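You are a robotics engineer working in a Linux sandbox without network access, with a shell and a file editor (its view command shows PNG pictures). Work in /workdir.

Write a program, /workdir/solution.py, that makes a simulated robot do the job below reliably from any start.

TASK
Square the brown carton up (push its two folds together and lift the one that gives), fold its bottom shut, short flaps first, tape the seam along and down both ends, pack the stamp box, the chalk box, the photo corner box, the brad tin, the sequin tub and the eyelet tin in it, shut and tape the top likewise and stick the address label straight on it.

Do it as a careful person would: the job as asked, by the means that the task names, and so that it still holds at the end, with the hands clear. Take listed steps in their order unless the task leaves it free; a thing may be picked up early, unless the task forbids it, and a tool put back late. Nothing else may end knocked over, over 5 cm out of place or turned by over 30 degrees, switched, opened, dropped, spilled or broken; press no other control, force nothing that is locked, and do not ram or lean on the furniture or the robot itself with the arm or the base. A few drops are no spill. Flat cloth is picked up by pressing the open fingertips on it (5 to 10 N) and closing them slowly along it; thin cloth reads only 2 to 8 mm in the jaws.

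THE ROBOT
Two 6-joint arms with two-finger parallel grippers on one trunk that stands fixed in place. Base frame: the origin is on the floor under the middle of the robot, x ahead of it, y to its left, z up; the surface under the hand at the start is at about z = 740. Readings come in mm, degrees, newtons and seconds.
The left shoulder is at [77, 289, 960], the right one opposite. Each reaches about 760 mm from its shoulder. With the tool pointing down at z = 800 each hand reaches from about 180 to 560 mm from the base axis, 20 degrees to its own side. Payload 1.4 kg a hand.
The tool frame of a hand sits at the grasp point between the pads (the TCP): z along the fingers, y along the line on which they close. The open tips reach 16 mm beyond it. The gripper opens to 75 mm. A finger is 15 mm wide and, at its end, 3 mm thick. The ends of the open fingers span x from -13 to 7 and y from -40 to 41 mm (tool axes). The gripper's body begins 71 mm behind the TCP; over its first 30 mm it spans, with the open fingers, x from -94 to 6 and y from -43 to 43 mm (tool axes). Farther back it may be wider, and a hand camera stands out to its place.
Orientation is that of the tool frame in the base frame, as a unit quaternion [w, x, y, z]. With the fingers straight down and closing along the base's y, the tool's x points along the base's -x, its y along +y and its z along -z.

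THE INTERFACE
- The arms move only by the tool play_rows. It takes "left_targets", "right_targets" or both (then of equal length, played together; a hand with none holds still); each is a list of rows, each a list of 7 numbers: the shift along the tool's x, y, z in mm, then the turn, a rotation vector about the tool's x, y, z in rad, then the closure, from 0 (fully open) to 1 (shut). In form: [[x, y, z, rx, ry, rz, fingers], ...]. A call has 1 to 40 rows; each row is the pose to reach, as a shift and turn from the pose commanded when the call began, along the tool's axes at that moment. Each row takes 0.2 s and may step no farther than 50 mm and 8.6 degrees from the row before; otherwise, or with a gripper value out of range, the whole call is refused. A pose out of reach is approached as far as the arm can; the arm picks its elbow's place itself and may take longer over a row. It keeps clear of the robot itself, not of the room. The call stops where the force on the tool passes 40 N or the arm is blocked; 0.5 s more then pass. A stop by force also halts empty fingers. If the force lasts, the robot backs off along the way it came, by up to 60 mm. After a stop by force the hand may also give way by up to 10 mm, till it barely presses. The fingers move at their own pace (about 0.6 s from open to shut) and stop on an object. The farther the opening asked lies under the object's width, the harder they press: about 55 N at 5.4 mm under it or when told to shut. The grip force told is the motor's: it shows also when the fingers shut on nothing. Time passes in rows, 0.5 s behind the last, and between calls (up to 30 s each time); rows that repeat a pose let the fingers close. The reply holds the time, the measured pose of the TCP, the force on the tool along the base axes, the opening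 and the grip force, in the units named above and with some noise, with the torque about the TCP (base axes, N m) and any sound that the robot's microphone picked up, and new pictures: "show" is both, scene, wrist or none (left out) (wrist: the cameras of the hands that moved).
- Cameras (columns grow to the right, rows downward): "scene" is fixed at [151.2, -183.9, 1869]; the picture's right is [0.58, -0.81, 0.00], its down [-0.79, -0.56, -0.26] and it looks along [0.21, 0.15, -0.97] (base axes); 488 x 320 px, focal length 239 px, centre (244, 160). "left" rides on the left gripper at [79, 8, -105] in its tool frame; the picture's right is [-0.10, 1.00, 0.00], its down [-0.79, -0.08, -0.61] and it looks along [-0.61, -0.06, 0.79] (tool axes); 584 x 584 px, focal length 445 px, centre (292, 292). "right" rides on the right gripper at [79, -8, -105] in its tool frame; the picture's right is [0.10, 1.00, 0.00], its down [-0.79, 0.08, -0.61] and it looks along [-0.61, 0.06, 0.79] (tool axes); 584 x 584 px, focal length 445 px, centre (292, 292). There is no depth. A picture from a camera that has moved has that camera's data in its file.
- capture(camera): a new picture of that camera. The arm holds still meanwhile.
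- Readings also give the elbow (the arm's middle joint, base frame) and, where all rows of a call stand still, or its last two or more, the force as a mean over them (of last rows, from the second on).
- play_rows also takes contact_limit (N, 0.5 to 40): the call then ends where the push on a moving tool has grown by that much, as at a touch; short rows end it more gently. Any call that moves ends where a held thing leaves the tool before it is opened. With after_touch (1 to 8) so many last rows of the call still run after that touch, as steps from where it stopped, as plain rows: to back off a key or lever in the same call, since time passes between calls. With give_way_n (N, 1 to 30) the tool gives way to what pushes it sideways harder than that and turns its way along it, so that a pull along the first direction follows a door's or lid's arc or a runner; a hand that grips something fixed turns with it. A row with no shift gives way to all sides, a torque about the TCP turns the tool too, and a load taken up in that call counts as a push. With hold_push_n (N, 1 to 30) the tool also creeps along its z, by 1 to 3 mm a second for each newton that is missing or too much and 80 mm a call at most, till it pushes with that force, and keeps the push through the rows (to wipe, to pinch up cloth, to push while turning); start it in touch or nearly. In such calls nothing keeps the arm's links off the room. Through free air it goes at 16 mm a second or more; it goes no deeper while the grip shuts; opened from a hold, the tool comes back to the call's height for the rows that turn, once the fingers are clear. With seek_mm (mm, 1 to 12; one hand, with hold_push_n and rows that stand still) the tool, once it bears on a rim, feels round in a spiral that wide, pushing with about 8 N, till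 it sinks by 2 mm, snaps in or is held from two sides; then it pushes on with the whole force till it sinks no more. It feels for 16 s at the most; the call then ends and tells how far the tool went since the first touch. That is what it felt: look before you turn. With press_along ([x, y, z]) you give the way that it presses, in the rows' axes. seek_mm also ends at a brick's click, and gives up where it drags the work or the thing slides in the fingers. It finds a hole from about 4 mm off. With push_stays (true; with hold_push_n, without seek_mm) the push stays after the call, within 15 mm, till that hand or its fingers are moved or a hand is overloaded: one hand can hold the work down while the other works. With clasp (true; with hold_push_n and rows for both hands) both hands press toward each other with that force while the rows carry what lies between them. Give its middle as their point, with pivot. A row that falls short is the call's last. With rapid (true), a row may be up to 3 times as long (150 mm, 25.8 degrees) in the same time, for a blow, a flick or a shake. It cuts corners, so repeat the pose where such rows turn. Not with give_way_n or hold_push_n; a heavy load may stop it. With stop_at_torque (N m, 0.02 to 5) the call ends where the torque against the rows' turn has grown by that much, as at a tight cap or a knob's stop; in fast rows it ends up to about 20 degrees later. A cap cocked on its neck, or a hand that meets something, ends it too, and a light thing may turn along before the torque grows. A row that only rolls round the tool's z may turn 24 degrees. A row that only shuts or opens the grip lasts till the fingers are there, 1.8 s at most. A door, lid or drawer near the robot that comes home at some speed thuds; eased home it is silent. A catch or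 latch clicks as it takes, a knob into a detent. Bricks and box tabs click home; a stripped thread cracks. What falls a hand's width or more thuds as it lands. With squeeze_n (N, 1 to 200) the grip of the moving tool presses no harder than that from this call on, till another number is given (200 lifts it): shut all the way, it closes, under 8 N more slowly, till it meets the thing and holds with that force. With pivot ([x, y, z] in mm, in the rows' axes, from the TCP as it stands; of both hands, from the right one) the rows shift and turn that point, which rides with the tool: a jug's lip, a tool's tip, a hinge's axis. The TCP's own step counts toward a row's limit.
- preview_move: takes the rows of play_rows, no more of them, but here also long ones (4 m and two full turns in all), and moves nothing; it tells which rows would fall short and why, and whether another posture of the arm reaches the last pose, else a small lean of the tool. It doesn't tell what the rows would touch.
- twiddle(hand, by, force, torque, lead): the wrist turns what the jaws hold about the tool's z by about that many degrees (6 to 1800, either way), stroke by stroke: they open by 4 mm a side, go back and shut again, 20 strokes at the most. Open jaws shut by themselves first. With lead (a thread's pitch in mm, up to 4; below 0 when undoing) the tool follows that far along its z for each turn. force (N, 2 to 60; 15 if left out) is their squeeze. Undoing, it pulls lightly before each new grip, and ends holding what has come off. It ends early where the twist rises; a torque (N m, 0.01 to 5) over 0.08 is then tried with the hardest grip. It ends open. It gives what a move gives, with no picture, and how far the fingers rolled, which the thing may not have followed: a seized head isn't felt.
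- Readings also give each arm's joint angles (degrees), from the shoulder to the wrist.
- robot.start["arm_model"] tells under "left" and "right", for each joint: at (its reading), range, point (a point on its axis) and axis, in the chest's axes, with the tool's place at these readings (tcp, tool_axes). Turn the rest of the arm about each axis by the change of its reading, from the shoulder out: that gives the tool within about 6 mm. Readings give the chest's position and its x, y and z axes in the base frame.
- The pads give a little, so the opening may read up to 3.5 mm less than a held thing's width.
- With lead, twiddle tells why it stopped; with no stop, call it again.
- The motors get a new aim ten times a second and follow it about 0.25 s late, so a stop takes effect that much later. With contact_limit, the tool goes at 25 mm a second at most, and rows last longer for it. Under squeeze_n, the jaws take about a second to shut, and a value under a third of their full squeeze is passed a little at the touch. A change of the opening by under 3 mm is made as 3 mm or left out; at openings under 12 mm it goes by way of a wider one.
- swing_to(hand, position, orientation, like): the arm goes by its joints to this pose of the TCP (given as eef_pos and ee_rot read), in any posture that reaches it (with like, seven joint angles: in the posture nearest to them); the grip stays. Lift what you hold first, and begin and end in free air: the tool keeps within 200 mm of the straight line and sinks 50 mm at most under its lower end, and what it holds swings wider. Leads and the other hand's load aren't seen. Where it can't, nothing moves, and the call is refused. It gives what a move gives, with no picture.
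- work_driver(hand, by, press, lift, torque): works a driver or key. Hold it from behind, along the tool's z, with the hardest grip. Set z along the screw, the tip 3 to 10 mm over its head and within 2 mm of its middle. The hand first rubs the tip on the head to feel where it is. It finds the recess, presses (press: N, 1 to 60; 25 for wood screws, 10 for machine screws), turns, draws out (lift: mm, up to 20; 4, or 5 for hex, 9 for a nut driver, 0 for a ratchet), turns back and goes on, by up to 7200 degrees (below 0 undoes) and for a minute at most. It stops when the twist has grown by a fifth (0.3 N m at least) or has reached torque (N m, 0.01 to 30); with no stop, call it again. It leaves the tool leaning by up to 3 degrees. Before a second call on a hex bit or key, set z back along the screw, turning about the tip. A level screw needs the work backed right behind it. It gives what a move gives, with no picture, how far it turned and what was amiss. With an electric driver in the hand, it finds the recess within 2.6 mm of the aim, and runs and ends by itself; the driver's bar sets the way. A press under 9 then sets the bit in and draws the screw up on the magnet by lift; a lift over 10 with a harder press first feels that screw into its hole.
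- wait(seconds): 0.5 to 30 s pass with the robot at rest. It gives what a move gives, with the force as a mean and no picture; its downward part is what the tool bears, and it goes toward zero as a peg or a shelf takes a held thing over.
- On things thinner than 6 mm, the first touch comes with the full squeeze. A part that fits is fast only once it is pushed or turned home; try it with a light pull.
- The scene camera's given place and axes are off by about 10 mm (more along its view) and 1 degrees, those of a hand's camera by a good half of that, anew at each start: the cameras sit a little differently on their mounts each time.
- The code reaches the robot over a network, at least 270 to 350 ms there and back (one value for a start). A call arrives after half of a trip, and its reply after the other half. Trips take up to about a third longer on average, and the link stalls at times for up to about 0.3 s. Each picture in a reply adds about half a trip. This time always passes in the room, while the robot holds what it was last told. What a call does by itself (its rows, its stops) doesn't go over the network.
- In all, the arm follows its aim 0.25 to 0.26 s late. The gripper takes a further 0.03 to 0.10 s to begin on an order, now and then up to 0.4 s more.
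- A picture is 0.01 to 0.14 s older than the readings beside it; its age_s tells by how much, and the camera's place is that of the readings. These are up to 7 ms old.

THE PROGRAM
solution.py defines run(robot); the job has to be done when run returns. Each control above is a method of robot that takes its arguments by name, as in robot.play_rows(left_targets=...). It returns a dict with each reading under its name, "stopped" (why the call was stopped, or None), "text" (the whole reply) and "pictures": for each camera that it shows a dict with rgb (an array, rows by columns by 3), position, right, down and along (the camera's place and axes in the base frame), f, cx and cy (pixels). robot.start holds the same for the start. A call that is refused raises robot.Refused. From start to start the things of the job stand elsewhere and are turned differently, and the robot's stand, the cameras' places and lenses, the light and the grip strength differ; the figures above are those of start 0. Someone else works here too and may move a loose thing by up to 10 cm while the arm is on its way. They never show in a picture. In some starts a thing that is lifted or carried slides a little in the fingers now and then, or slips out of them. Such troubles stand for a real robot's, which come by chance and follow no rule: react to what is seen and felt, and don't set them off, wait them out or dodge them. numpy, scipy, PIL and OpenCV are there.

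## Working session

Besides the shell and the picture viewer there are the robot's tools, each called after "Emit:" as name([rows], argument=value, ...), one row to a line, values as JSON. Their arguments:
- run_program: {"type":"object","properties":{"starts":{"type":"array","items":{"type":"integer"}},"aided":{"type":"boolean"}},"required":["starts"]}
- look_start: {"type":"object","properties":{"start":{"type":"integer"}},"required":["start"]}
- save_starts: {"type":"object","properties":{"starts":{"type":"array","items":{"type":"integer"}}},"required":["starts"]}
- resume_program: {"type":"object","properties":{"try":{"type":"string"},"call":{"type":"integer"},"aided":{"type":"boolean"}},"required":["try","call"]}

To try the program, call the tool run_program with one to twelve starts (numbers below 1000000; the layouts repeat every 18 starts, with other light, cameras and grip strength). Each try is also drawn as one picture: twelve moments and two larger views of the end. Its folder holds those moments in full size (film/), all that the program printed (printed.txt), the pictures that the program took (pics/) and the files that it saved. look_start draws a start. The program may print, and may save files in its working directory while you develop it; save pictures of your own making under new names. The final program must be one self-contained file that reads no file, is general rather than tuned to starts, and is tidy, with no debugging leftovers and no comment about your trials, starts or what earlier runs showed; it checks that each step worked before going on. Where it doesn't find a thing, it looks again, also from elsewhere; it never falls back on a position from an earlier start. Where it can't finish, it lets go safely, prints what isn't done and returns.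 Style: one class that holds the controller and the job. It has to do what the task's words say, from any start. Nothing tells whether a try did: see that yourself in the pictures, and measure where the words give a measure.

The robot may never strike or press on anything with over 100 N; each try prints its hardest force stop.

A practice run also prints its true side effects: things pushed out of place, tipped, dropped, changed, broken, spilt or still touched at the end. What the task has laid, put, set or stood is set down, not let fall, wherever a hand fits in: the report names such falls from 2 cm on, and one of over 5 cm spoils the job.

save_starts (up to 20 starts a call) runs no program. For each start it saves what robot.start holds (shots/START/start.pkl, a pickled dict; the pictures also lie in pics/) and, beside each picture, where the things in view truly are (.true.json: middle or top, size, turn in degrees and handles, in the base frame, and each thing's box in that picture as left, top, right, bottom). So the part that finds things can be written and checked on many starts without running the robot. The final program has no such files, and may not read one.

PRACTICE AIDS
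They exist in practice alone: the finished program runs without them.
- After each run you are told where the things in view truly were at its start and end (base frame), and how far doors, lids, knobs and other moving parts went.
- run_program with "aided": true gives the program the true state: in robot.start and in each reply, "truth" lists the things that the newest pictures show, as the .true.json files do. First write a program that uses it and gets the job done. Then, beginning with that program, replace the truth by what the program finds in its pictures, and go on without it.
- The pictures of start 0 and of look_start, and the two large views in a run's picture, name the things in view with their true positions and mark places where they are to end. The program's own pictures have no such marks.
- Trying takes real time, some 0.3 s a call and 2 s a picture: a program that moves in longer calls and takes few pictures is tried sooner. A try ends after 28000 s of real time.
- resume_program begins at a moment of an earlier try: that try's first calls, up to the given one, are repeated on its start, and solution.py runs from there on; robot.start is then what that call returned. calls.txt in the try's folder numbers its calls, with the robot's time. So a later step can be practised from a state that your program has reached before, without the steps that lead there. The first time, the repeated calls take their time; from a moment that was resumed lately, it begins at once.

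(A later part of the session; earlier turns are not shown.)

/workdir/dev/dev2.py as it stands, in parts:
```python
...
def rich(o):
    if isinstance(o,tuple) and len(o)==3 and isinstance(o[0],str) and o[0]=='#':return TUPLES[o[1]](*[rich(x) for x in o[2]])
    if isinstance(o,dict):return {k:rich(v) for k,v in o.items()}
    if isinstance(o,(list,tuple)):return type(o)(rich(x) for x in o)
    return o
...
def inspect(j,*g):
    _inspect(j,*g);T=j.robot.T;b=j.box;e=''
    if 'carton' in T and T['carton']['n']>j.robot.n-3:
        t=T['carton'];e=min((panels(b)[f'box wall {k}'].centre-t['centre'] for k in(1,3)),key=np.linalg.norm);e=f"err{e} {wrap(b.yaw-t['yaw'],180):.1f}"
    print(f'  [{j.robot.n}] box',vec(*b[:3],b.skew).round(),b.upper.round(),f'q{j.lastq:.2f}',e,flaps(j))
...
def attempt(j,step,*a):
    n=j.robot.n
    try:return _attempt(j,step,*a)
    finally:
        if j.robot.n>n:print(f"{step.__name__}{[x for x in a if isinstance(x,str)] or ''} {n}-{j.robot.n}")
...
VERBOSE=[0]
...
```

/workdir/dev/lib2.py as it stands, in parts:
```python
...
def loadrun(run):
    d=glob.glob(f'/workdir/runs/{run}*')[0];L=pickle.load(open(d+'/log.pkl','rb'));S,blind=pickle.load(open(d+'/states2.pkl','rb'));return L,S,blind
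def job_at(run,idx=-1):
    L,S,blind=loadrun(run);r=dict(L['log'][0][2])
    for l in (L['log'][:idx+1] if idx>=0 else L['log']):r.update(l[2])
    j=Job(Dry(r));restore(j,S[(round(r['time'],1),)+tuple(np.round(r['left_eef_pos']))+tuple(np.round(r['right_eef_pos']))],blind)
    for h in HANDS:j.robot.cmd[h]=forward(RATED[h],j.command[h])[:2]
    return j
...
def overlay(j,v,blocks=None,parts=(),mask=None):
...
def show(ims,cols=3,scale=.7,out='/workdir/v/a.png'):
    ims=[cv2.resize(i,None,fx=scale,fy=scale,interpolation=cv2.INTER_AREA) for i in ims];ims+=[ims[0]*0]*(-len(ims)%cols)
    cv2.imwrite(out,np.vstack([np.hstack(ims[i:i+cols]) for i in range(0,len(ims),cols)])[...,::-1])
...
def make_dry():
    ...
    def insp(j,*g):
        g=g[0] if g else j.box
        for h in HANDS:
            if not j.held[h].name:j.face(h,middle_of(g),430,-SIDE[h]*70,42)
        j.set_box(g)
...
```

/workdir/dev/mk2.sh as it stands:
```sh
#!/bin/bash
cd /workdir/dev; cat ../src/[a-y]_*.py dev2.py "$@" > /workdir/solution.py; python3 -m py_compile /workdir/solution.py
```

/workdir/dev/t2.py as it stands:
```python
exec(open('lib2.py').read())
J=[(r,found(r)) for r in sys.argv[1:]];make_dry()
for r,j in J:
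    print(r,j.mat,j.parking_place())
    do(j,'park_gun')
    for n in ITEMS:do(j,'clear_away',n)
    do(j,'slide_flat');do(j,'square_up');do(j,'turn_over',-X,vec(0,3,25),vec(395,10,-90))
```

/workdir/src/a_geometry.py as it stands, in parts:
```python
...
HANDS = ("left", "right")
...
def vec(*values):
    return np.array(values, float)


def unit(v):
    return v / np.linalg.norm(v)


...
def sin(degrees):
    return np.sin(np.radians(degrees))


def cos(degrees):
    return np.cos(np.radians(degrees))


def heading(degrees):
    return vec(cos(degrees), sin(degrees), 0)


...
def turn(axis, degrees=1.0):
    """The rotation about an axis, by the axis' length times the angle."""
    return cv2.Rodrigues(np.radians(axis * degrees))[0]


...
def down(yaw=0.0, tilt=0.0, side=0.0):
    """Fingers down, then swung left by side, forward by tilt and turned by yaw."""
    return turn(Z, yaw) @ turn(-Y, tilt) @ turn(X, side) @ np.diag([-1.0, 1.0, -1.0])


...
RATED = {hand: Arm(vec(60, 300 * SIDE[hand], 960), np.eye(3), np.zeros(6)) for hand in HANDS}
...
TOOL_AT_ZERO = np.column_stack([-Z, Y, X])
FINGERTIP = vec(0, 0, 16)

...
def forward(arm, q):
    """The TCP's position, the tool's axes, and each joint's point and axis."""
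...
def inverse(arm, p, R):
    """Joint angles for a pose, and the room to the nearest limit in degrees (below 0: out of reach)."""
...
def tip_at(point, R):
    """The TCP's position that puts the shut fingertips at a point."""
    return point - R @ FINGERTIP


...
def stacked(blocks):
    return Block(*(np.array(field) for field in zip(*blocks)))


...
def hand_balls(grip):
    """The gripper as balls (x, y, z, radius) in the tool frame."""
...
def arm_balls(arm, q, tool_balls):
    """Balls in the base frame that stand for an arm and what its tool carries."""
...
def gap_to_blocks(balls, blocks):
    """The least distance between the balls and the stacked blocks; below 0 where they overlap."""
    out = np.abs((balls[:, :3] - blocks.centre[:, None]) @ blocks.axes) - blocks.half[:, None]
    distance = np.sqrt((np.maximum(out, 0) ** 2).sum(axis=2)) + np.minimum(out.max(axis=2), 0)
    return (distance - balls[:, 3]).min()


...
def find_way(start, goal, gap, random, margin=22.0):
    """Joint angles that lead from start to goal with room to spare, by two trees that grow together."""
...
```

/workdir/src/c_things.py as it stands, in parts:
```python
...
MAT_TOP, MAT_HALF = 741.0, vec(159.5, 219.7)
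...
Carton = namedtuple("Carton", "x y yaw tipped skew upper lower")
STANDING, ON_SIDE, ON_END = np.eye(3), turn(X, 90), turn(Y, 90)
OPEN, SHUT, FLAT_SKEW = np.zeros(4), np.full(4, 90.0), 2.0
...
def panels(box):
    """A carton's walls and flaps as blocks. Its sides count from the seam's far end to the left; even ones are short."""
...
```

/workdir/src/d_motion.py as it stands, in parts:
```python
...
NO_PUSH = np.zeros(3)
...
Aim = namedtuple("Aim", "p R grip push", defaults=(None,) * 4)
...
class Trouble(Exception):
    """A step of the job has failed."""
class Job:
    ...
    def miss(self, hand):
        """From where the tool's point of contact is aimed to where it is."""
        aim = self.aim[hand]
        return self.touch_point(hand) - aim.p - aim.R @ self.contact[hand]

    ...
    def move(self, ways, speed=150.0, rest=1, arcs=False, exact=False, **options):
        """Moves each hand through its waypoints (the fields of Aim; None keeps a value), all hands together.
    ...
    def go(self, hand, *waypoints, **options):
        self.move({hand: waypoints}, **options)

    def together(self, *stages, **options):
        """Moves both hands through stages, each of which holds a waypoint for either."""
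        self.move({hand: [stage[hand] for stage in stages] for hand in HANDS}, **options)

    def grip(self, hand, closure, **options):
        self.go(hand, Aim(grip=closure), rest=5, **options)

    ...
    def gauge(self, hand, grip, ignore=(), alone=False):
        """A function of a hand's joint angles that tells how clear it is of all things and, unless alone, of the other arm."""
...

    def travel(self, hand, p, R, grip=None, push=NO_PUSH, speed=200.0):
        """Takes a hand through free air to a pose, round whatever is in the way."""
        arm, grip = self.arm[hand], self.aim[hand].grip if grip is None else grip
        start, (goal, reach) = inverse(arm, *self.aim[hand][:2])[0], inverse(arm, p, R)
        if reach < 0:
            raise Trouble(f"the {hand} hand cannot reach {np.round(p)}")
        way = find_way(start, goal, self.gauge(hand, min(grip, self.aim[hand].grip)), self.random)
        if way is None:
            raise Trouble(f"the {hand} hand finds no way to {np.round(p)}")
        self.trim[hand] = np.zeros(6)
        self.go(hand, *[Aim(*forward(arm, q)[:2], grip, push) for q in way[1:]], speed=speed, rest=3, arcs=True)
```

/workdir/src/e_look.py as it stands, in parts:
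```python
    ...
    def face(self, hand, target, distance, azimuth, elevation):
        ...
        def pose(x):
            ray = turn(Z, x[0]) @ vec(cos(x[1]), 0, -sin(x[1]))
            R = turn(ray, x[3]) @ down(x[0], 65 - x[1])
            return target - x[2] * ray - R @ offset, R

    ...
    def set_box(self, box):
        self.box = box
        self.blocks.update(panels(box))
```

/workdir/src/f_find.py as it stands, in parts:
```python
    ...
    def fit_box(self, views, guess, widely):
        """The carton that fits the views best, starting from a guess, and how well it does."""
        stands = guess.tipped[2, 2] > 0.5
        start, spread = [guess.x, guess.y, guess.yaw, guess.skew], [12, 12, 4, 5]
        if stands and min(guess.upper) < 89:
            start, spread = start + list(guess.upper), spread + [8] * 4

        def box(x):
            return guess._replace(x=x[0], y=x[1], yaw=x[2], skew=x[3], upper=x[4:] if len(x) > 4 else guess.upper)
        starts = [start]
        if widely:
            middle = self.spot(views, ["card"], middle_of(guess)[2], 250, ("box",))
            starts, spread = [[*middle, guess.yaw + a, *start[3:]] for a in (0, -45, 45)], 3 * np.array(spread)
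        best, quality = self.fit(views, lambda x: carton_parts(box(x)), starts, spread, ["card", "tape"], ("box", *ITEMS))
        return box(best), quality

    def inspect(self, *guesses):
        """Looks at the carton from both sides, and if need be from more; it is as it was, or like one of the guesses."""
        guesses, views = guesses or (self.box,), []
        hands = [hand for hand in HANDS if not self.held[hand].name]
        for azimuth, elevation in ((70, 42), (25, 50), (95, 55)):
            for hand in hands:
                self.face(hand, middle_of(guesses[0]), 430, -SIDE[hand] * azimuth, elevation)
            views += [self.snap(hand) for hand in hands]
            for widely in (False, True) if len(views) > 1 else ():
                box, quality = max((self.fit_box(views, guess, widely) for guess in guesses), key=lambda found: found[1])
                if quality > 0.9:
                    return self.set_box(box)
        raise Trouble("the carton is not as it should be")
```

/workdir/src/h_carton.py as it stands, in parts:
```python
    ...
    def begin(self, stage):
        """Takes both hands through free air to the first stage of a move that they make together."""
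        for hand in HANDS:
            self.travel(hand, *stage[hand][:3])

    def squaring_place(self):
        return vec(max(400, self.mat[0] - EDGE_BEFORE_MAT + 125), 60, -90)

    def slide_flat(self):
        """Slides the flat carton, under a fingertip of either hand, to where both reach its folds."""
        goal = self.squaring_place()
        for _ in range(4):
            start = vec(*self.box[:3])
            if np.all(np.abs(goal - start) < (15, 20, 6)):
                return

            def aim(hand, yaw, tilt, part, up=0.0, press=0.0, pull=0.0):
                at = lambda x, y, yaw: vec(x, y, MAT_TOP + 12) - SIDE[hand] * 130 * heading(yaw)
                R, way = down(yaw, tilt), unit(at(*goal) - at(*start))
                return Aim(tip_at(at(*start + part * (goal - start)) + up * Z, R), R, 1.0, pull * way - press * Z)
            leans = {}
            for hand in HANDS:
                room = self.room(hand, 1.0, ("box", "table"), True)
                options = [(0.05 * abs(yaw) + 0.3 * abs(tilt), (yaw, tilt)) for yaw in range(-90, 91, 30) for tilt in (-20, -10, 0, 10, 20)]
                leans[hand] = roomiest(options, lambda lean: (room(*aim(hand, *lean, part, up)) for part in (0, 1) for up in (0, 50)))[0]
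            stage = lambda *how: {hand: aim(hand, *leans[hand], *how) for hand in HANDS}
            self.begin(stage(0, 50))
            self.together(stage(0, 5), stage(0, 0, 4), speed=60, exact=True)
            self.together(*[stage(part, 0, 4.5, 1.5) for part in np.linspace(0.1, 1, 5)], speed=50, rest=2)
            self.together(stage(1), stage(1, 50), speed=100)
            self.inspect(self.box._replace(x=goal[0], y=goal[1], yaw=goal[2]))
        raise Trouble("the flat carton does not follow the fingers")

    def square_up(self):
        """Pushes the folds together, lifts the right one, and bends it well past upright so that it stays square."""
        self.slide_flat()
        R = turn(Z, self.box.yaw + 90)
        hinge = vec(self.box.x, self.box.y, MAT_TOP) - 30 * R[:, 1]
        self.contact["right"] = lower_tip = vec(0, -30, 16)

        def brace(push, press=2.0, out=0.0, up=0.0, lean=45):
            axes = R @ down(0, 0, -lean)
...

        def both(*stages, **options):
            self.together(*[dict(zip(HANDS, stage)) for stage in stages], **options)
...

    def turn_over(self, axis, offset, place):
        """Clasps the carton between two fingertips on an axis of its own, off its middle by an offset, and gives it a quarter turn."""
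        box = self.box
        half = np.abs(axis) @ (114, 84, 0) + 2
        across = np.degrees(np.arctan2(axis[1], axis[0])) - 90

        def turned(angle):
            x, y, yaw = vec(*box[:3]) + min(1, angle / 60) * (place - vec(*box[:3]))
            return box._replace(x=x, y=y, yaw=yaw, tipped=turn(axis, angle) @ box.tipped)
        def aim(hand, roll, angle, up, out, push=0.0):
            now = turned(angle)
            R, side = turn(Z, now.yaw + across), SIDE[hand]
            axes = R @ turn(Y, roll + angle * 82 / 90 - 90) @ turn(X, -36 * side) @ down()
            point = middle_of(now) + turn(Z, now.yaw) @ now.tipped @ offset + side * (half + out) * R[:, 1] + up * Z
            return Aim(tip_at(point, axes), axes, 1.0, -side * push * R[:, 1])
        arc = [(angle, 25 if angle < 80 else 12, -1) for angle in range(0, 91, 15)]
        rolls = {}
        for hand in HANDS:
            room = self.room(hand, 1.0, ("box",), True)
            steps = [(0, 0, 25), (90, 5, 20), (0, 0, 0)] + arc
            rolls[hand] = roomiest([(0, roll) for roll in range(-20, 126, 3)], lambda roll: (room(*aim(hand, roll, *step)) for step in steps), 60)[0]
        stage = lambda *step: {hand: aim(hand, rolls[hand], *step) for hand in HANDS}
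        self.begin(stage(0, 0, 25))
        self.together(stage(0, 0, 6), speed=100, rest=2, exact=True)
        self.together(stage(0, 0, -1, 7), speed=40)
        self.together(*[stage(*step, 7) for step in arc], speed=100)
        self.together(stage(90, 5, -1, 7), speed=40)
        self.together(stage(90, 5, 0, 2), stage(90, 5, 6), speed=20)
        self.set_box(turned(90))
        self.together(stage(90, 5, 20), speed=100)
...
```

```bash
cd /workdir/src; python3 - <<'E'
s=open('h_carton.py').read()
a=s.index('    def square_up(self):');b=s.index('    def turn_over(')
new='''    def fold_aims(self, depth):
        """Functions for the aims of the left hand, which braces the left fold, and of the right, which lifts the other.

        The right hand's lower fingertip lies behind the fold, by a depth below its hinge, and its upper one over the wall beyond.
        """
        R = turn(Z, self.box.yaw + 90)
        hinge = vec(self.box.x, self.box.y, MAT_TOP) - (110 - 80 * cos(self.box.skew)) * R[:, 1]

        def brace(push, press=2.0, out=0.0, up=0.0, lean=45):
            axes = R @ down(0, 0, -lean)
            return Aim(tip_at(hinge + R @ vec(0, 222 + out - 0.3 * push, 1 + up), axes), axes, 1.0, R @ vec(0, -push, -press))

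        def lift(skew, push, press=0.0, out=0.0, up=0.0):
            tilt, fold = min(25, skew / 3), vec(0, -160 * cos(skew), 4 + 160 * sin(skew))
            axes = R @ turn(X, 17) @ down(0, tilt)
            z = fold[2] - depth + 3 * sin(tilt)
            y = fold[1] - max(4 * sin(skew), (4 - (fold[2] - z) * cos(skew)) / max(sin(skew), 0.3) if skew > 76 else 0)
            force = push * unit(vec(0, 220, 4) - fold) - press * Z
            return Aim(hinge + R @ vec(0, y - out + 0.35 * push, z + up) - axes @ LOWER_TIP, axes, 0.2, R @ force)
        self.contact["right"] = LOWER_TIP
        skew = max(self.box.skew, FLAT_SKEW) if depth > 5 else FLAT_SKEW
        self.begin(dict(left=brace(0, 0, 10, 50), right=lift(skew, 0, 0, 10, 50)))
        self.both((brace(0, 0, 7, 20), lift(skew, 0, 0, 10, 20)), speed=80, rest=2, exact=True)
        self.both((brace(0, 2, 5), lift(skew, 0, 0, 10)), speed=50, rest=2, exact=True)
        return brace, lift

    def crack_folds(self, depth):
        """Pushes the flat carton's folds together and lifts the right one; it gives only to a fingertip at its hinge's height."""
        brace, lift = self.fold_aims(depth)
        stages = lambda *steps: [(brace(push), lift(skew, push)) for skew, push in steps]
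        self.both(*stages((2, 14)), speed=25, rest=2)
        self.both(*stages((6, 14), (7, 27), (9, 27), (13, 23), (18, 17), (24, 13), (32, 10), (42, 8)), speed=25, rest=2)
        gives = np.linalg.norm(self.miss("right")) < 15
        if gives:
            self.both(*stages((60, 5), (75, 4), (90, 3), (75, 2), (60, 2), (45, 1), (30, 1), (20, 0)), speed=70)
        else:
            self.both(*stages((24, 8), (12, 8), (3, 8), (2, 0)), speed=50)
        self.both((brace(0, 0, 15, 30), lift(20 if gives else 2, 0, 0, 25)), speed=80)
        self.contact["right"] = FINGERTIP
        self.inspect(self.box._replace(skew=22.0), self.box)

    def square_up(self):
        """Lifts the fold that gives, and bends it well past upright so that the carton stays square."""
        for depth in (-0.5, -3, 2, -5, 4):
            if self.box.skew < 10:
                self.slide_flat()
                self.crack_folds(depth)
        if self.box.skew < 10:
            raise Trouble("the fold does not give")
        box = self.box
        brace, lift = self.fold_aims(14.5)
        self.doubts = [box._replace(skew=skew, y=y) for skew, y in ((30.0, box.y + 20), (80.0, 15))]
        skews = np.linspace(box.skew, 90, 7)
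        self.both(*[(brace(push), lift(skew, push)) for skew, push in zip(skews, np.interp(skews, (20, 45, 90), (8, 6, 3)))], speed=60)
        if np.linalg.norm(self.miss("right")) > 20:
            raise Trouble("the fold does not come up")
        self.both((brace(2, 0, 0, 20, 35), lift(90, 3, 2)), speed=40)
        slide = (15 - box.y - 80 * cos(box.skew)) * heading(box.yaw + 180)
        slid = lambda aim: aim._replace(p=aim.p + slide)
        self.both((slid(brace(4, 0, 0, 20, 35)), slid(lift(90, 3))), speed=60)
        x, y, _ = vec(box.x, box.y, 0) + slide + 80 * cos(box.skew) * heading(box.yaw + 180)
        self.set_box(box._replace(x=x, y=y, skew=90.0))
        self.go("right", slid(lift(98, 3, 7)), speed=40)
        self.go("left", slid(brace(0, 0, 40, 28, 35)), slid(brace(0, 0, 170, 118, 35)), speed=100)
        self.go("right", *[slid(lift(skew, 1.5, 6)) for skew in (107, 115, 124, 132, 139, 145)], speed=50, rest=3)
        self.go("right", *[slid(lift(*step)) for step in ((130, 0, 3), (115, 0, 1), (100, 0), (85, 0), (85, 0, 0, 25, 30))], speed=50)
        self.contact["right"] = FINGERTIP
        self.inspect()
        if abs(self.box.skew - 90) > 15:
            raise Trouble("the carton does not stay square")

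'''
s=s[:a]+new+s[b:]
s=s.replace('''    def squaring_place(self):''','''    def both(self, *stages, **options):
        """Moves the hands together through stages, each of which holds the left one's aim and the right one's."""
        self.move(dict(zip(HANDS, zip(*stages))), **options)

    def squaring_place(self):''')
s=s.replace('''        for hand in HANDS:
            self.travel(hand, *stage[hand][:3])''','''        for hand, aim in zip(HANDS, stage):
            self.travel(hand, *aim[:3])''')
s=s.replace('self.begin(dict(left=brace(0, 0, 10, 50), right=lift(skew, 0, 0, 10, 50)))','self.begin((brace(0, 0, 10, 50), lift(skew, 0, 0, 10, 50)))')
s=s.replace('stage = lambda *how: {hand: aim(hand, *leans[hand], *how) for hand in HANDS}','stage = lambda *how: [aim(hand, *leans[hand], *how) for hand in HANDS]')
s=s.replace('stage = lambda *step: {hand: aim(hand, rolls[hand], *step) for hand in HANDS}','stage = lambda *step: [aim(hand, rolls[hand], *step) for hand in HANDS]')
s=s.replace('self.together(','self.both(')
a=s.index('    def both(');b=s.index('    def squaring_place');both=s[a:b];s=s[:a]+s[b:]
open('h_carton.py','w').write(s)
d=open('d_motion.py').read();a=d.index('    def together(');b=d.index('    def grip(');open('d_motion.py','w').write(d[:a]+both+d[b:])
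g=open('a_geometry.py').read().replace('FINGERTIP = vec(0, 0, 16)','FINGERTIP, LOWER_TIP = vec(0, 0, 16), vec(0, -30, 16)');open('a_geometry.py','w').write(g)
E
cd ../dev; python3 t2.py 099_start10 | tail -3; cat > g3.py <<'E'
def experiment(j):
    j.contact['right']=FINGERTIP;VERBOSE[0]=1;j.box=j.box._replace(skew=2.)
    j.attempt(j.square_up);j.attempt(j.turn_over,-X,vec(0,3,25),vec(395,10,-90))
E
./mk2.sh g3.py
```

```text
  slide_flat 20s cpu0  
  square_up 75s cpu1  
  turn_over 31s cpu2  
```

Emit:
resume_program(try="100_start10", call=80, aided=true)

```text
start 10: the program ran to its end; ended at 450 s after 75 calls; force stops 0; side effects: none; picture: runs/103_start10/film.png
truly, at the start (base frame, mm): brown carton middle [425.0, 120.0, 743.0], turned -90.0 degrees; stamp box middle [292.0, -210.0, 756.0], turned -115.0 degrees; brown carton inside top [380.0, 120.0, 825.0], turned -90.0 degrees; chalk box middle [455.0, -221.0, 752.0], turned 52.0 degrees; photo corner box middle [447.0, -447.0, 757.0], turned -46.0 degrees; brad tin middle [598.0, -246.0, 752.0], turned -57.0 degrees; sequin tub middle [318.0, -399.0, 759.0], turned -71.0 degrees; eyelet tin middle [584.0, 459.0, 755.0], turned -74.0 degrees; address label middle [545.0, -358.0, 815.0], turned -90.0 degrees; brown carton left bottom flap middle [338.0, 150.0, 750.0], turned to 0.0 degrees (shut 90.0, open 0.0); brown carton front bottom flap middle [334.0, 120.0, 743.0], turned to 0.0 degrees (shut 90.0, open 0.0); brown carton left wall middle [425.0, 150.0, 750.0], turned to 2.0 degrees (shut 90.0, open 0.0); brown carton back bottom flap middle [334.0, -40.0, 753.0], turned to 0.0 degrees (shut 90.0, open 0.0); brown carton back wall middle [425.0, -40.0, 753.0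], turned to 178.0 degrees (shut 90.0, open 0.0); brown carton left top flap middle [512.0, 150.0, 750.0], turned to 0.0 degrees (shut 90.0, open 0.0); brown carton front top flap middle [516.0, 120.0, 743.0], turned to 0.0 degrees (shut 90.0, open 0.0)
truly, at the end (base frame, mm): brown carton middle [307.0, 19.0, 873.0], turned -89.0 degrees; stamp box middle [382.0, -329.0, 755.0], turned 150.0 degrees; brown carton inside top [389.0, 21.0, 918.0], turned -89.0 degrees; chalk box middle [293.0, -308.0, 751.0], turned -92.0 degrees; sequin tub middle [318.0, -399.0, 759.0], turned -71.0 degrees; eyelet tin middle [584.0, 459.0, 755.0], turned -74.0 degrees; address label middle [545.0, -358.0, 815.0], turned -90.0 degrees; brown carton left bottom flap middle [386.0, 129.0, 960.0], turned to -0.0 degrees (shut 90.0, open 0.0); brown carton right bottom flap middle [391.0, -95.0, 960.0], turned to -0.1 degrees (shut 90.0, open 0.0); brown carton front bottom flap middle [307.0, 19.0, 964.0], turned to 0.3 degrees (shut 90.0, open 0.0); brown carton left wall middle [386.0, 129.0, 873.0], turned to 87.0 degrees (shut 90.0, open 0.0); brown carton right wall middle [391.0, -95.0, 873.0], turned to 87.0 degrees (shut 90.0, open 0.0); brown carton back bottom flap middle [471.0, 15.0, 964.0], turned to 0.0 degrees (shut 90.0, open 0.0); brown carton left top flap middle [386.0, 128.0, 786.0], turned to 1.2 degrees (shut 90.0, open 0.0); brown carton back wall middle [471.0, 15.0, 873.0], turned to 93.0 degrees (shut 90.0, open 0.0); brown carton right top flap middle [391.0, -95.0, 786.0], turned to -0.1 degrees (shut 90.0, open 0.0)
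truly, parts that move: brown carton left bottom flap turns from 90 (shut) to 0 (open) degrees: 0 at the start, 0 to 0 on the way, -0 at the end; brown carton front bottom flap turns from 90 (shut) to 0 (open) degrees: 0 at the start, 0 to 0.6 on the way, 0.3 at the end; brown carton left wall turns from 90 (shut) to 0 (open) degrees: 2 at the start, 2 to 135 on the way, 87 at the end; brown carton back bottom flap turns from 90 (shut) to 0 (open) degrees: 0 at the start, 0 to 0 on the way, 0 at the end; brown carton back wall turns from 90 (shut) to 0 (open) degrees: 178 at the start, 45 to 178 on the way, 93 at the end; brown carton left top flap turns from 90 (shut) to 0 (open) degrees: 0 at the start, 0 to 3.4 on the way, 1.2 at the end; brown carton front top flap turns from 90 (shut) to 0 (open) degrees: 0 at the start, 0 to 0.1 on the way, 0.1 at the end; brown carton right wall turns from 90 (shut) to 0 (open) degrees: 2 at the start, 2 to 135 on the way, 87 at the end
-1 -3] F[-5 -1 3] W10/170 [396.0, 103.0, 743.0] -88.0 0
  [50] r[ 405 -178 809] e[ 0 -0 -2] F[-8 -1 1] W10/170 [396.0, 103.0, 743.0] -88.0 0
  [51] l[390 220 760] e[-3 1 -2] F[-1 1 4] r[ 402 -179 779] e[-3 -2 -2] F[0 0 3] W10/170 [396.0, 103.0, 743.0] -88.0 0
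  [52] l[390 218 742] e[-3 0 -0] F[-6 1 4] r[ 405 -176 763] e[0 1 3] F[ 1 -0 4] W10/170 [396.0, 103.0, 743.0] -88.0 0
  [53] l[393 210 742] e[ 0 -1 0] F[0 2 0] r[400 -2 897] e[-0 10 5] F[-6 -8 -0] W93/87 [395.0, 100.0, 747.0] -88.0 1
  [54] l[396 212 760] e[ 3 -0 -2] F[ 7 3 -7] r[399 -1 896] e[-2 12 4] F[-3 -6 2] W99/81 [396.0, 101.0, 752.0] -89.0 5
  [55] l[397 120 765] e[ 1 -6 3] F[-4 2 -2] r[402 -88 897] e[-0 10 5] F[6 3 3] W102/78 [398.0, 9.0, 755.0] -88.0 6
  [56] r[402 -69 893] e[-0 9 3] F[-6 -7 8] W110/70 [400.0, 8.0, 756.0] -89.0 7
  [57] l[392 297 864] e[2 0 4] F[ 0 -0 -4] W105/75 [400.0, 9.0, 743.0] -89.0 0
  [58] r[397  8 844] e[-2 -3 20] F[ -6 -11 18] W135/45 [403.0, 23.0, 743.0] -89.0 0
  [59] r[ 405 -136 926] e[1 1 4] F[-2 2 -5] W85/95 [401.0, 19.0, 743.0] -89.0 0
  [60] l[ 320 196 1037] e[ 2 -1 6] F[ 2 1 -2] W85/95 [401.0, 19.0, 743.0] -89.0 0
  [61] r[ 322 -171 1034] e[0 0 1] F[ 1 1 -3] W85/95 [401.0, 19.0, 743.0] -89.0 0
  [63] box [399.  11. -89.  87.] [0. 0. 0. 0.] q0.98 err[-1.6 -4.3  0. ] 0.0 W85/95 B-0/-0/0/0 T1/-0/-/0
square_up 0-63
  [64] l[372 152 827] e[-0 1 -1] F[2 1 6] W85/95 [401.0, 19.0, 743.0] -89.0 0
  [65] r[ 376 -133 827] e[-1 -2 -1] F[ 1 -3 6] W85/95 [401.0, 19.0, 743.0] -89.0 0
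  [66] l[379 131 835] e[ 6 -2 7] F[-4 4 4] r[ 381 -109 833] e[5 3 5] F[-2 -3 4] W85/95 [401.0, 19.0, 743.0] -89.0 0
  [67] l[377 122 835] e[ 5 -3 7] F[-4 11 5] r[ 380 -102 834] e[3 3 6] F[ -2 -11  7] W85/95 [403.0, 18.0, 743.0] -89.0 0
  [68] l[395 121 911] e[-3 -4 2] F[-13  5 -2] r[ 397 -101 904] e[-1 4 -5] F[-12 -5 -1] W87/93 [307.0, 13.0, 877.0] -89.0 87
  [69] l[395 121 905] e[-3 -4 3] F[1 6 3] r[ 396 -102 898] e[-2 3 -4] F[ 1 -5 2] W88/92 [305.0, 13.0, 877.0] -89.0 90
  [70] l[396 129 905] e[-2 -3 3] F[-2 -1 3] r[ 394 -110 899] e[-4 2 -3] F[-2 0 2] W87/93 [305.0, 13.0, 873.0] -90.0 90
  [71] l[396 146 904] e[-2 -0 2] F[-0 -1 2] r[ 395 -125 899] e[-3 1 -3] F[-2 0 0] W87/93 [305.0, 13.0, 873.0] -90.0 90
  [72] l[ 311 188 1068] e[ 1 1 -0] F[ 4 -1 6] W87/93 [306.0, 10.0, 873.0] -90.0 90
  [73] r[ 310 -175 1074] e[-1 -1 1] F[4 0 4] W87/93 [307.0, 19.0, 873.0] -89.0 90
  [75] box [387.  20. -89.  83.] [-2.  1. -4.  5.] q0.98 err[-2.   9.1 -1. ] -0.4 W87/93 B-0/-0/0/0 T1/-0/-/-
turn_over 63-75
```

```bash
cd /workdir/dev; head -56 ../runs/103_start10/printed.txt | grep -v "^  \[[0-9]*\] [lr][^r]*W" | cut -c1-150; cat > t4.py <<'E'
exec(open('lib2.py').read())
run=sys.argv[1];L,_,_=loadrun(run);ims=[]
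for n in map(int,sys.argv[2:]):
    j=job_at(run,n+1) if n+1<len(L['log']) else job_at(run)
    k=job_at(run,n)
    for v in L['views']:
        if v[0] in(n-1,n):ims.append(overlay(k,rich(v[1]),{a:b for a,b in k.blocks.items() if a.startswith('box')},mask=['card','tape']))
show(ims,2,1)
E
python3 t4.py 103_start10 75
```

```text
state 0.0 /workdir/runs/102_start10/states2.pkl
  [3] l[395 264 756] e[-5 1 -6] F[1 2 4] r[ 395 -138 761] e[ -7 -2 -10] F[1 0 4] W2/178 [398.0, 142.0, 743.0] -89.0 0
  [4] l[396 262 741] e[-4 1 -1] F[-8 0 6] r[ 400 -137 751] e[-1 -1 -0] F[-1 -0 2] W2/178 [398.0, 142.0, 743.0] -89.0 0
  [5] l[398 255 742] e[-2 3 0] F[ 6 22 -0] r[ 409 -114 754] e[8 8 3] F[-10 -17  2] W2/178 [400.0, 149.0, 743.0] -88.0 0
  [6] l[404 255 746] e[4 2 4] F[-3 6 -0] r[409 -71 863] e[ 8 14 10] F[ 1 -6 -2] W46/134 [405.0, 148.0, 744.0] -88.0 1
  [7] l[404 258 747] e[4 2 5] F[-8 -4 3] r[ 412 -121 755] e[11 5 4] F[-6 -1 1] W4/176 [405.0, 148.0, 745.0] -88.0 1
  [8] l[403 269 778] e[ 3 -2 6] F[-1 -1 -4] r[ 410 -148 755] e[8 3 4] F[ 8 3 -4] W5/175 [404.0, 148.0, 743.0] -88.0 0
  [12] box [406.  72. -88.   6.] [0. 0. 0. 0.] q0.99 err[-0.5  3.7  0. ] -0.1 W5/175 B0/0/0/0 T0/0/-/-
  [15] l[397 270 762] e[-2 -1 -0] F[-1 0 3] r[ 410 -129 774] e[-2 -1 0] F[2 1 3] W5/175 [404.0, 148.0, 743.0] -88.0 0
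  [16] l[404 270 741] e[ 4 2 -1] F[-8 -2 4] r[ 413 -128 755] e[1 0 1] F[1 1 3] W5/175
  [17] l[403 258 743] e[ 3 -1 1] F[ 6 18 -1] r[ 414 -110 757] e[2 3 4] F[ -9 -18  2] W5/175
  [18] l[404 253 748] e[ 4 -9 6] F[-6 0 0] r[414 -35 874] e[ 3 42 19] F[ 0 -3 -2] W55/125
  [19] l[403 266 744] e[4 3 2] F[-5 -2 1] r[ 421 -104 764] e[ 9 14 10] F[-4 -1 2] W6/174 [402.0, 152.0, 751.0] -86.0 4
  [20] l[402 279 776] e[2 1 4] F[ 0 -2 -4] r[ 414 -130 760] e[ 0 13 7] F[ 8 2 -4] W5/175 [394.0, 130.0, 750.0] -86.0 4
  [24] box [399.  50. -87.   9.] [0. 0. 0. 0.] q0.99 err[ 1.5 -0.   0. ] -0.9 W7/173 B0/-0/0/-0 T0/-/-/-
  [27] l[385 248 763] e[-3 -0 1] F[-0 2 4] r[ 406 -152 768] e[-3 -1 -1] F[-0 -0 3] W7/173 [393.0, 129.0, 743.0] -86.0 0
  [28] l[390 248 742] e[ 2 2 -0] F[-8 -0 4] r[ 410 -149 751] e[0 1 2] F[ 2 -1 4] W7/173 [393.0, 129.0, 743.0] -86.0 0
  [29] l[391 236 744] e[ 2 -0 2] F[ 4 18 -0] r[ 414 -129 752] e[5 7 4] F[ -6 -17  2] W7/173 [395.0, 130.0, 743.0] -85.0 0
  [30] l[391 234 744] e[ 3 -4 2] F[-5 2 -2] r[415 -61 867] e[ 8 39 16] F[ 6 -2 1] W54/126 [396.0, 126.0, 749.0] -85.0 3
  [31] l[393 243 744] e[5 2 2] F[-6 -4 2] r[ 420 -129 757] e[11 12 8] F[-5 -1 2] W9/171 [395.0, 130.0, 745.0] -85.0 1
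  [32] l[391 256 776] e[ 3 -0 4] F[ 0 -2 -4] r[ 412 -158 752] e[1 8 4] F[ 8 2 -4] W8/172 [401.0, 123.0, 743.0] -90.0 0
  [36] box [400.  47. -91.   9.] [0. 0. 0. 0.] q0.99 err[0.4 2.7 0. ] -1.0 W8/172 B0/-0/1/-0 T-/-0/-/-
  [39] l[402 245 760] e[-1 1 -2] F[-0 1 2] r[ 394 -156 775] e[-2 -1 -1] F[0 1 3] W8/172 [401.0, 123.0, 743.0] -90.0 0
  [40] l[403 244 742] e[-1 1 -0] F[0 3 6] r[ 398 -154 756] e[1 0 0] F[ 1 -0 3] W8/172
  [41] l[400 233 744] e[-3 -1 2] F[ 6 18 -2] r[ 407 -133 762] e[10 6 6] F[ -8 -18  3] W9/171
  [42] l[402 224 746] e[ -2 -11  4] F[-7 -1 -2] r[401 -61 879] e[ 3 42 21] F[-0 -4 -2] W53/127
  [43] l[407 241 745] e[4 4 3] F[-6 -3 1] r[ 417 -127 767] e[21 18 11] F[-5 -2 2] W3/177 [406.0, 129.0, 755.0] -87.0 6
  [44] l[405 251 778] e[ 2 -1 6] F[-2 -2 -4] r[ 408 -154 763] e[11 15 7] F[ 8 4 -3] W2/178 [396.0, 106.0, 754.0] -88.0 6
  [48] box [399.  22. -88.  11.] [0. 0. 0. 0.] q0.99 err[ 0.7 -2.5  0. ] -0.3 W10/170 B-0/-0/0/0 T-/-/-/0
  [51] l[390 220 760] e[-3 1 -2] F[-1 1 4] r[ 402 -179 779] e[-3 -2 -2] F[0 0 3] W10/170 [396.0, 103.0, 743.0] -88.0 0
  [52] l[390 218 742] e[-3 0 -0] F[-6 1 4] r[ 405 -176 763] e[0 1 3] F[ 1 -0 4] W10/170 [396.0, 103.0, 743.0] -88.0 0
  [53] l[393 210 742] e[ 0 -1 0] F[0 2 0] r[400 -2 897] e[-0 10 5] F[-6 -8 -0] W93/87 [395.0, 100.0, 747.0] -88.0 1
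  [54] l[396 212 760] e[ 3 -0 -2] F[ 7 3 -7] r[399 -1 896] e[-2 12 4] F[-3 -6 2] W99/81 [396.0, 101.0, 752.0] -89.0 5
  [55] l[397 120 765] e[ 1 -6 3] F[-4 2 -2] r[402 -88 897] e[-0 10 5] F[6 3 3] W102/78 [398.0, 9.0, 755.0] -88.0 6
```

View /workdir/v/a.png

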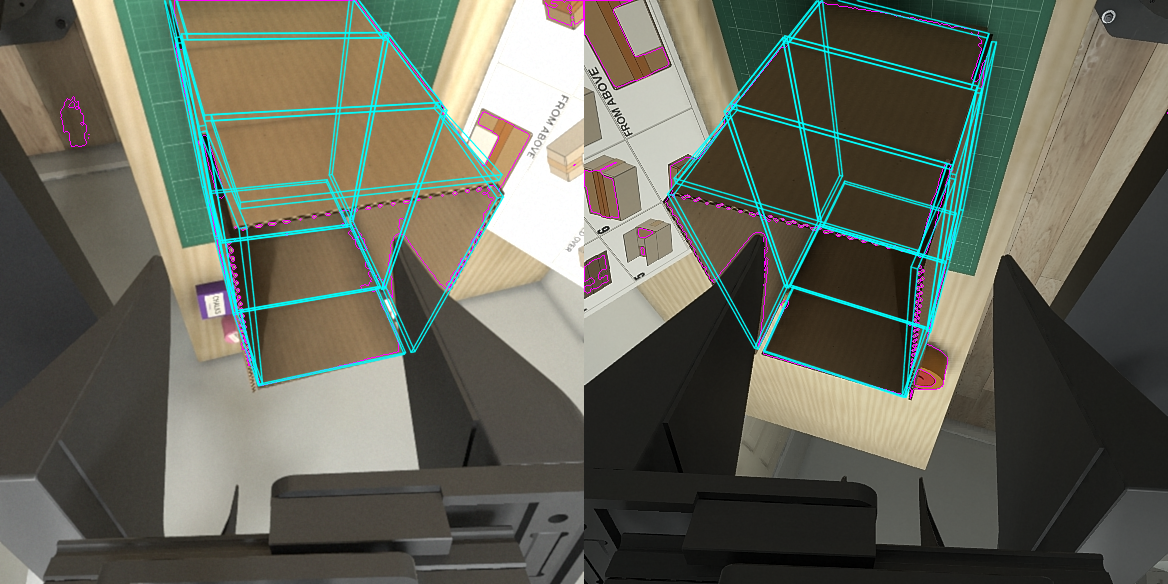

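```bash
cd /workdir/dev; cat >> lib2.py <<'E'
def rows_of(run,n,hand):
    "joint commands of call n"
    L,_,_=loadrun(run);j=job_at(run,n-1);p0,R0=forward(RATED[hand],j.command[hand])[:2]
    return j,[(inverse(RATED[hand],p0+R0@r[:3],R0@Rotation.from_rotvec(r[3:6]).as_matrix())[0],r[6]) for r in np.array(L['log'][n][1][hand+'_targets'])]
E
cat > t1.py <<'E'
exec(open('lib2.py').read())
for n,h in((72,'left'),(73,'right')):
    j,Q=rows_of('103_start10',n,h);B=stacked(list(panels(Carton(387,12,-90,STANDING,87,OPEN,OPEN)).values()))
    print([ (round(gap_to_blocks(arm_balls(j.arm[h],q,hand_balls(g)),B)),round(gap_to_blocks(arm_balls(j.arm[h],q,hand_balls(1)),B)),float(g)) for q,g in Q][:12])
    print(j.box[:3],j.box.skew)
E
python3 t1.py
```

```text
[(2, 33, 0.0), (10, 41, 0.0), (27, 58, 0.0), (22, 53, 0.0), (22, 54, 0.0), (23, 54, 0.0), (24, 55, 0.0), (25, 53, 0.0), (29, 52, 0.0), (34, 53, 0.0), (40, 57, 0.0), (47, 62, 0.0)]
(np.float64(395.0), np.float64(10.0), np.float64(-90.0)) 87.04014125344207
[(0, 31, 0.0), (1, 32, 0.0), (8, 39, 0.0), (15, 45, 0.0), (22, 49, 0.0), (29, 54, 0.0), (32, 57, 0.0), (37, 59, 0.0), (45, 62, 0.0), (53, 68, 0.0), (62, 74, 0.0), (73, 82, 0.0)]
(np.float64(395.0), np.float64(10.0), np.float64(-90.0)) 87.04014125344207
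```

```bash
cd /workdir/src; cat > /workdir/dev/sub.py <<'E'
def sub(f,a,b,n=1):
    f='/workdir/src/'+f;s=open(f).read();assert s.count(a)==n,(f,a,s.count(a));open(f,'w').write(s.replace(a,b))
def between(f,a,b,new):
    f='/workdir/src/'+f;s=open(f).read();i=s.index(a);k=s.index(b,i) if b else len(s);open(f,'w').write(s[:i]+new+s[k:])
E
python3 - <<'E'
exec(open('/workdir/dev/sub.py').read())
between('d_motion.py','    def travel(',None,'''    def travel(self, hand, p, R, grip=None, speed=200.0):
        """Takes a hand through free air to a pose, round whatever is in the way; its fingers open only there."""
        arm, now = self.arm[hand], self.aim[hand]
        grip = now.grip if grip is None else grip
        start, (goal, reach) = inverse(arm, now.p, now.R)[0], inverse(arm, p, R)
        if reach < 0:
            raise Trouble(f"the {hand} hand cannot reach {np.round(p)}")
        way = find_way(start, goal, self.gauge(hand, now.grip), self.random)
        if way is None:
            raise Trouble(f"the {hand} hand finds no way to {np.round(p)}")
        self.trim[hand] = np.zeros(6)
        waypoints = [Aim(*forward(arm, q)[:2], max(grip, now.grip), NO_PUSH) for q in way[1:]]
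        self.go(hand, *waypoints, Aim(grip=grip), speed=speed, rest=4 if grip < now.grip else 2, arcs=True)
''')
between('h_carton.py','        gives = np.linalg.norm','        self.contact["right"] = FINGERTIP','''        gives = self.miss("right")[1] > -10
        if gives:
            self.both(*stages((60, 4), (75, 3), (90, 2), (75, 2), (60, 1), (45, 1), (28, 0)), speed=70)
        else:
            self.both(*stages((24, 8), (12, 8), (3, 8), (2, 0)), speed=50)
        self.both((brace(0, 0, 15, 30), lift(28 if gives else 2, 0, 0, 35)), speed=80)
''')
sub('h_carton.py','(13, 23), (18, 17), (24, 13), (32, 10), (42, 8)','(13, 22), (18, 16), (24, 12), (32, 8), (42, 6)')
sub('h_carton.py','(107, 115, 124, 132, 139, 145)], speed=50, rest=3)','(107, 115, 124, 132, 139)], speed=50, rest=15)')
sub('f_find.py','((70, 42), (25, 50), (95, 55))','((50, 55), (15, 50), (85, 50))')
sub('f_find.py','spread + [8] * 4','spread + [8 if angle else 1.5 for angle in guess.upper]')
sub('f_find.py','upper=x[4:] if len(x) > 4 else guess.upper)','upper=np.where(guess.upper, x[4:], 0) if len(x) > 4 else guess.upper)')
sub('e_look.py','down(x[0], 65 - x[1])','down(x[0], 61 - x[1])')
E
cd ../dev; sed -i 's/-SIDE\[h\]\*70,42/-SIDE[h]*50,55/' lib2.py; python3 t2.py 099_start10 | tail -3
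```

```text
  slide_flat 20s cpu1  
  square_up 77s cpu1  
  turn_over 34s cpu2  
```

```bash
cd /workdir; ls; ls src dev | head -150; wc -l src/*.py
```

```text
__pycache__
dev
pics
runs
shots
solution.py
src
start0
truth_tab.py
v
dev:
allT.pkl
an1.py
an10.py
an11.py
an2.py
an3.py
an4.py
an5.py
an6.py
an7.py
an8.py
an9.py
ba1.py
ba10.pkl
ba2.py
ba28.pkl
ba3.py
ba46.pkl
bot0.py
cache
dev2.py
devlog.py
e1.py
e10.py
e11.py
e12.py
e13.py
e14.py
e15.py
e16.py
e17.py
e18.py
e19.py
e2.py
e20.py
e21.py
e22.py
e23.py
e24.py
e25.py
e26.py
e27.py
e28.py
e29.py
e3.py
e30.py
e31.py
e32.py
e33.py
e34.py
e35.py
e36.py
e37.py
e38.py
e39.py
e4.py
e40.py
e41.py
e5.py
e6.py
e7.py
e8.py
e9.py
film.py
g1.py
g2.py
g3.py
k1.py
k2.py
k3.py
k4.py
k5.py
k6.py
kin.py
lagrows.pkl
lib.py
lib0.py
lib2.py
mask_left.npy
mask_right.npy
mk.sh
mk2.sh
ov.py
p0_head.py
p0b_space.py
p0c_sight.py
p0d_things.py
p1_motion.py
pv.pkl
rect.py
sc.py
sub.py
t1.py
t2.py
t3.py
t4.py
t_find.py
tile.py
true10.pkl
true28.pkl
true46.pkl
v0.py
v1.py
v2.py
v3.py
v4.py
v5.py
v6.py
v7.py
v8.py
w0.py
w1.py
w2.py
x0.py
x1.py
x2.py

src:
a_geometry.py
b_sight.py
c_things.py
d_motion.py
e_look.py
f_find.py
g_handle.py
h_carton.py
y_job.py
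  294 src/a_geometry.py
   77 src/b_sight.py
  121 src/c_things.py
  262 src/d_motion.py
  204 src/e_look.py
   99 src/f_find.py
  188 src/g_handle.py
  139 src/h_carton.py
   37 src/y_job.py
 1421 total
```

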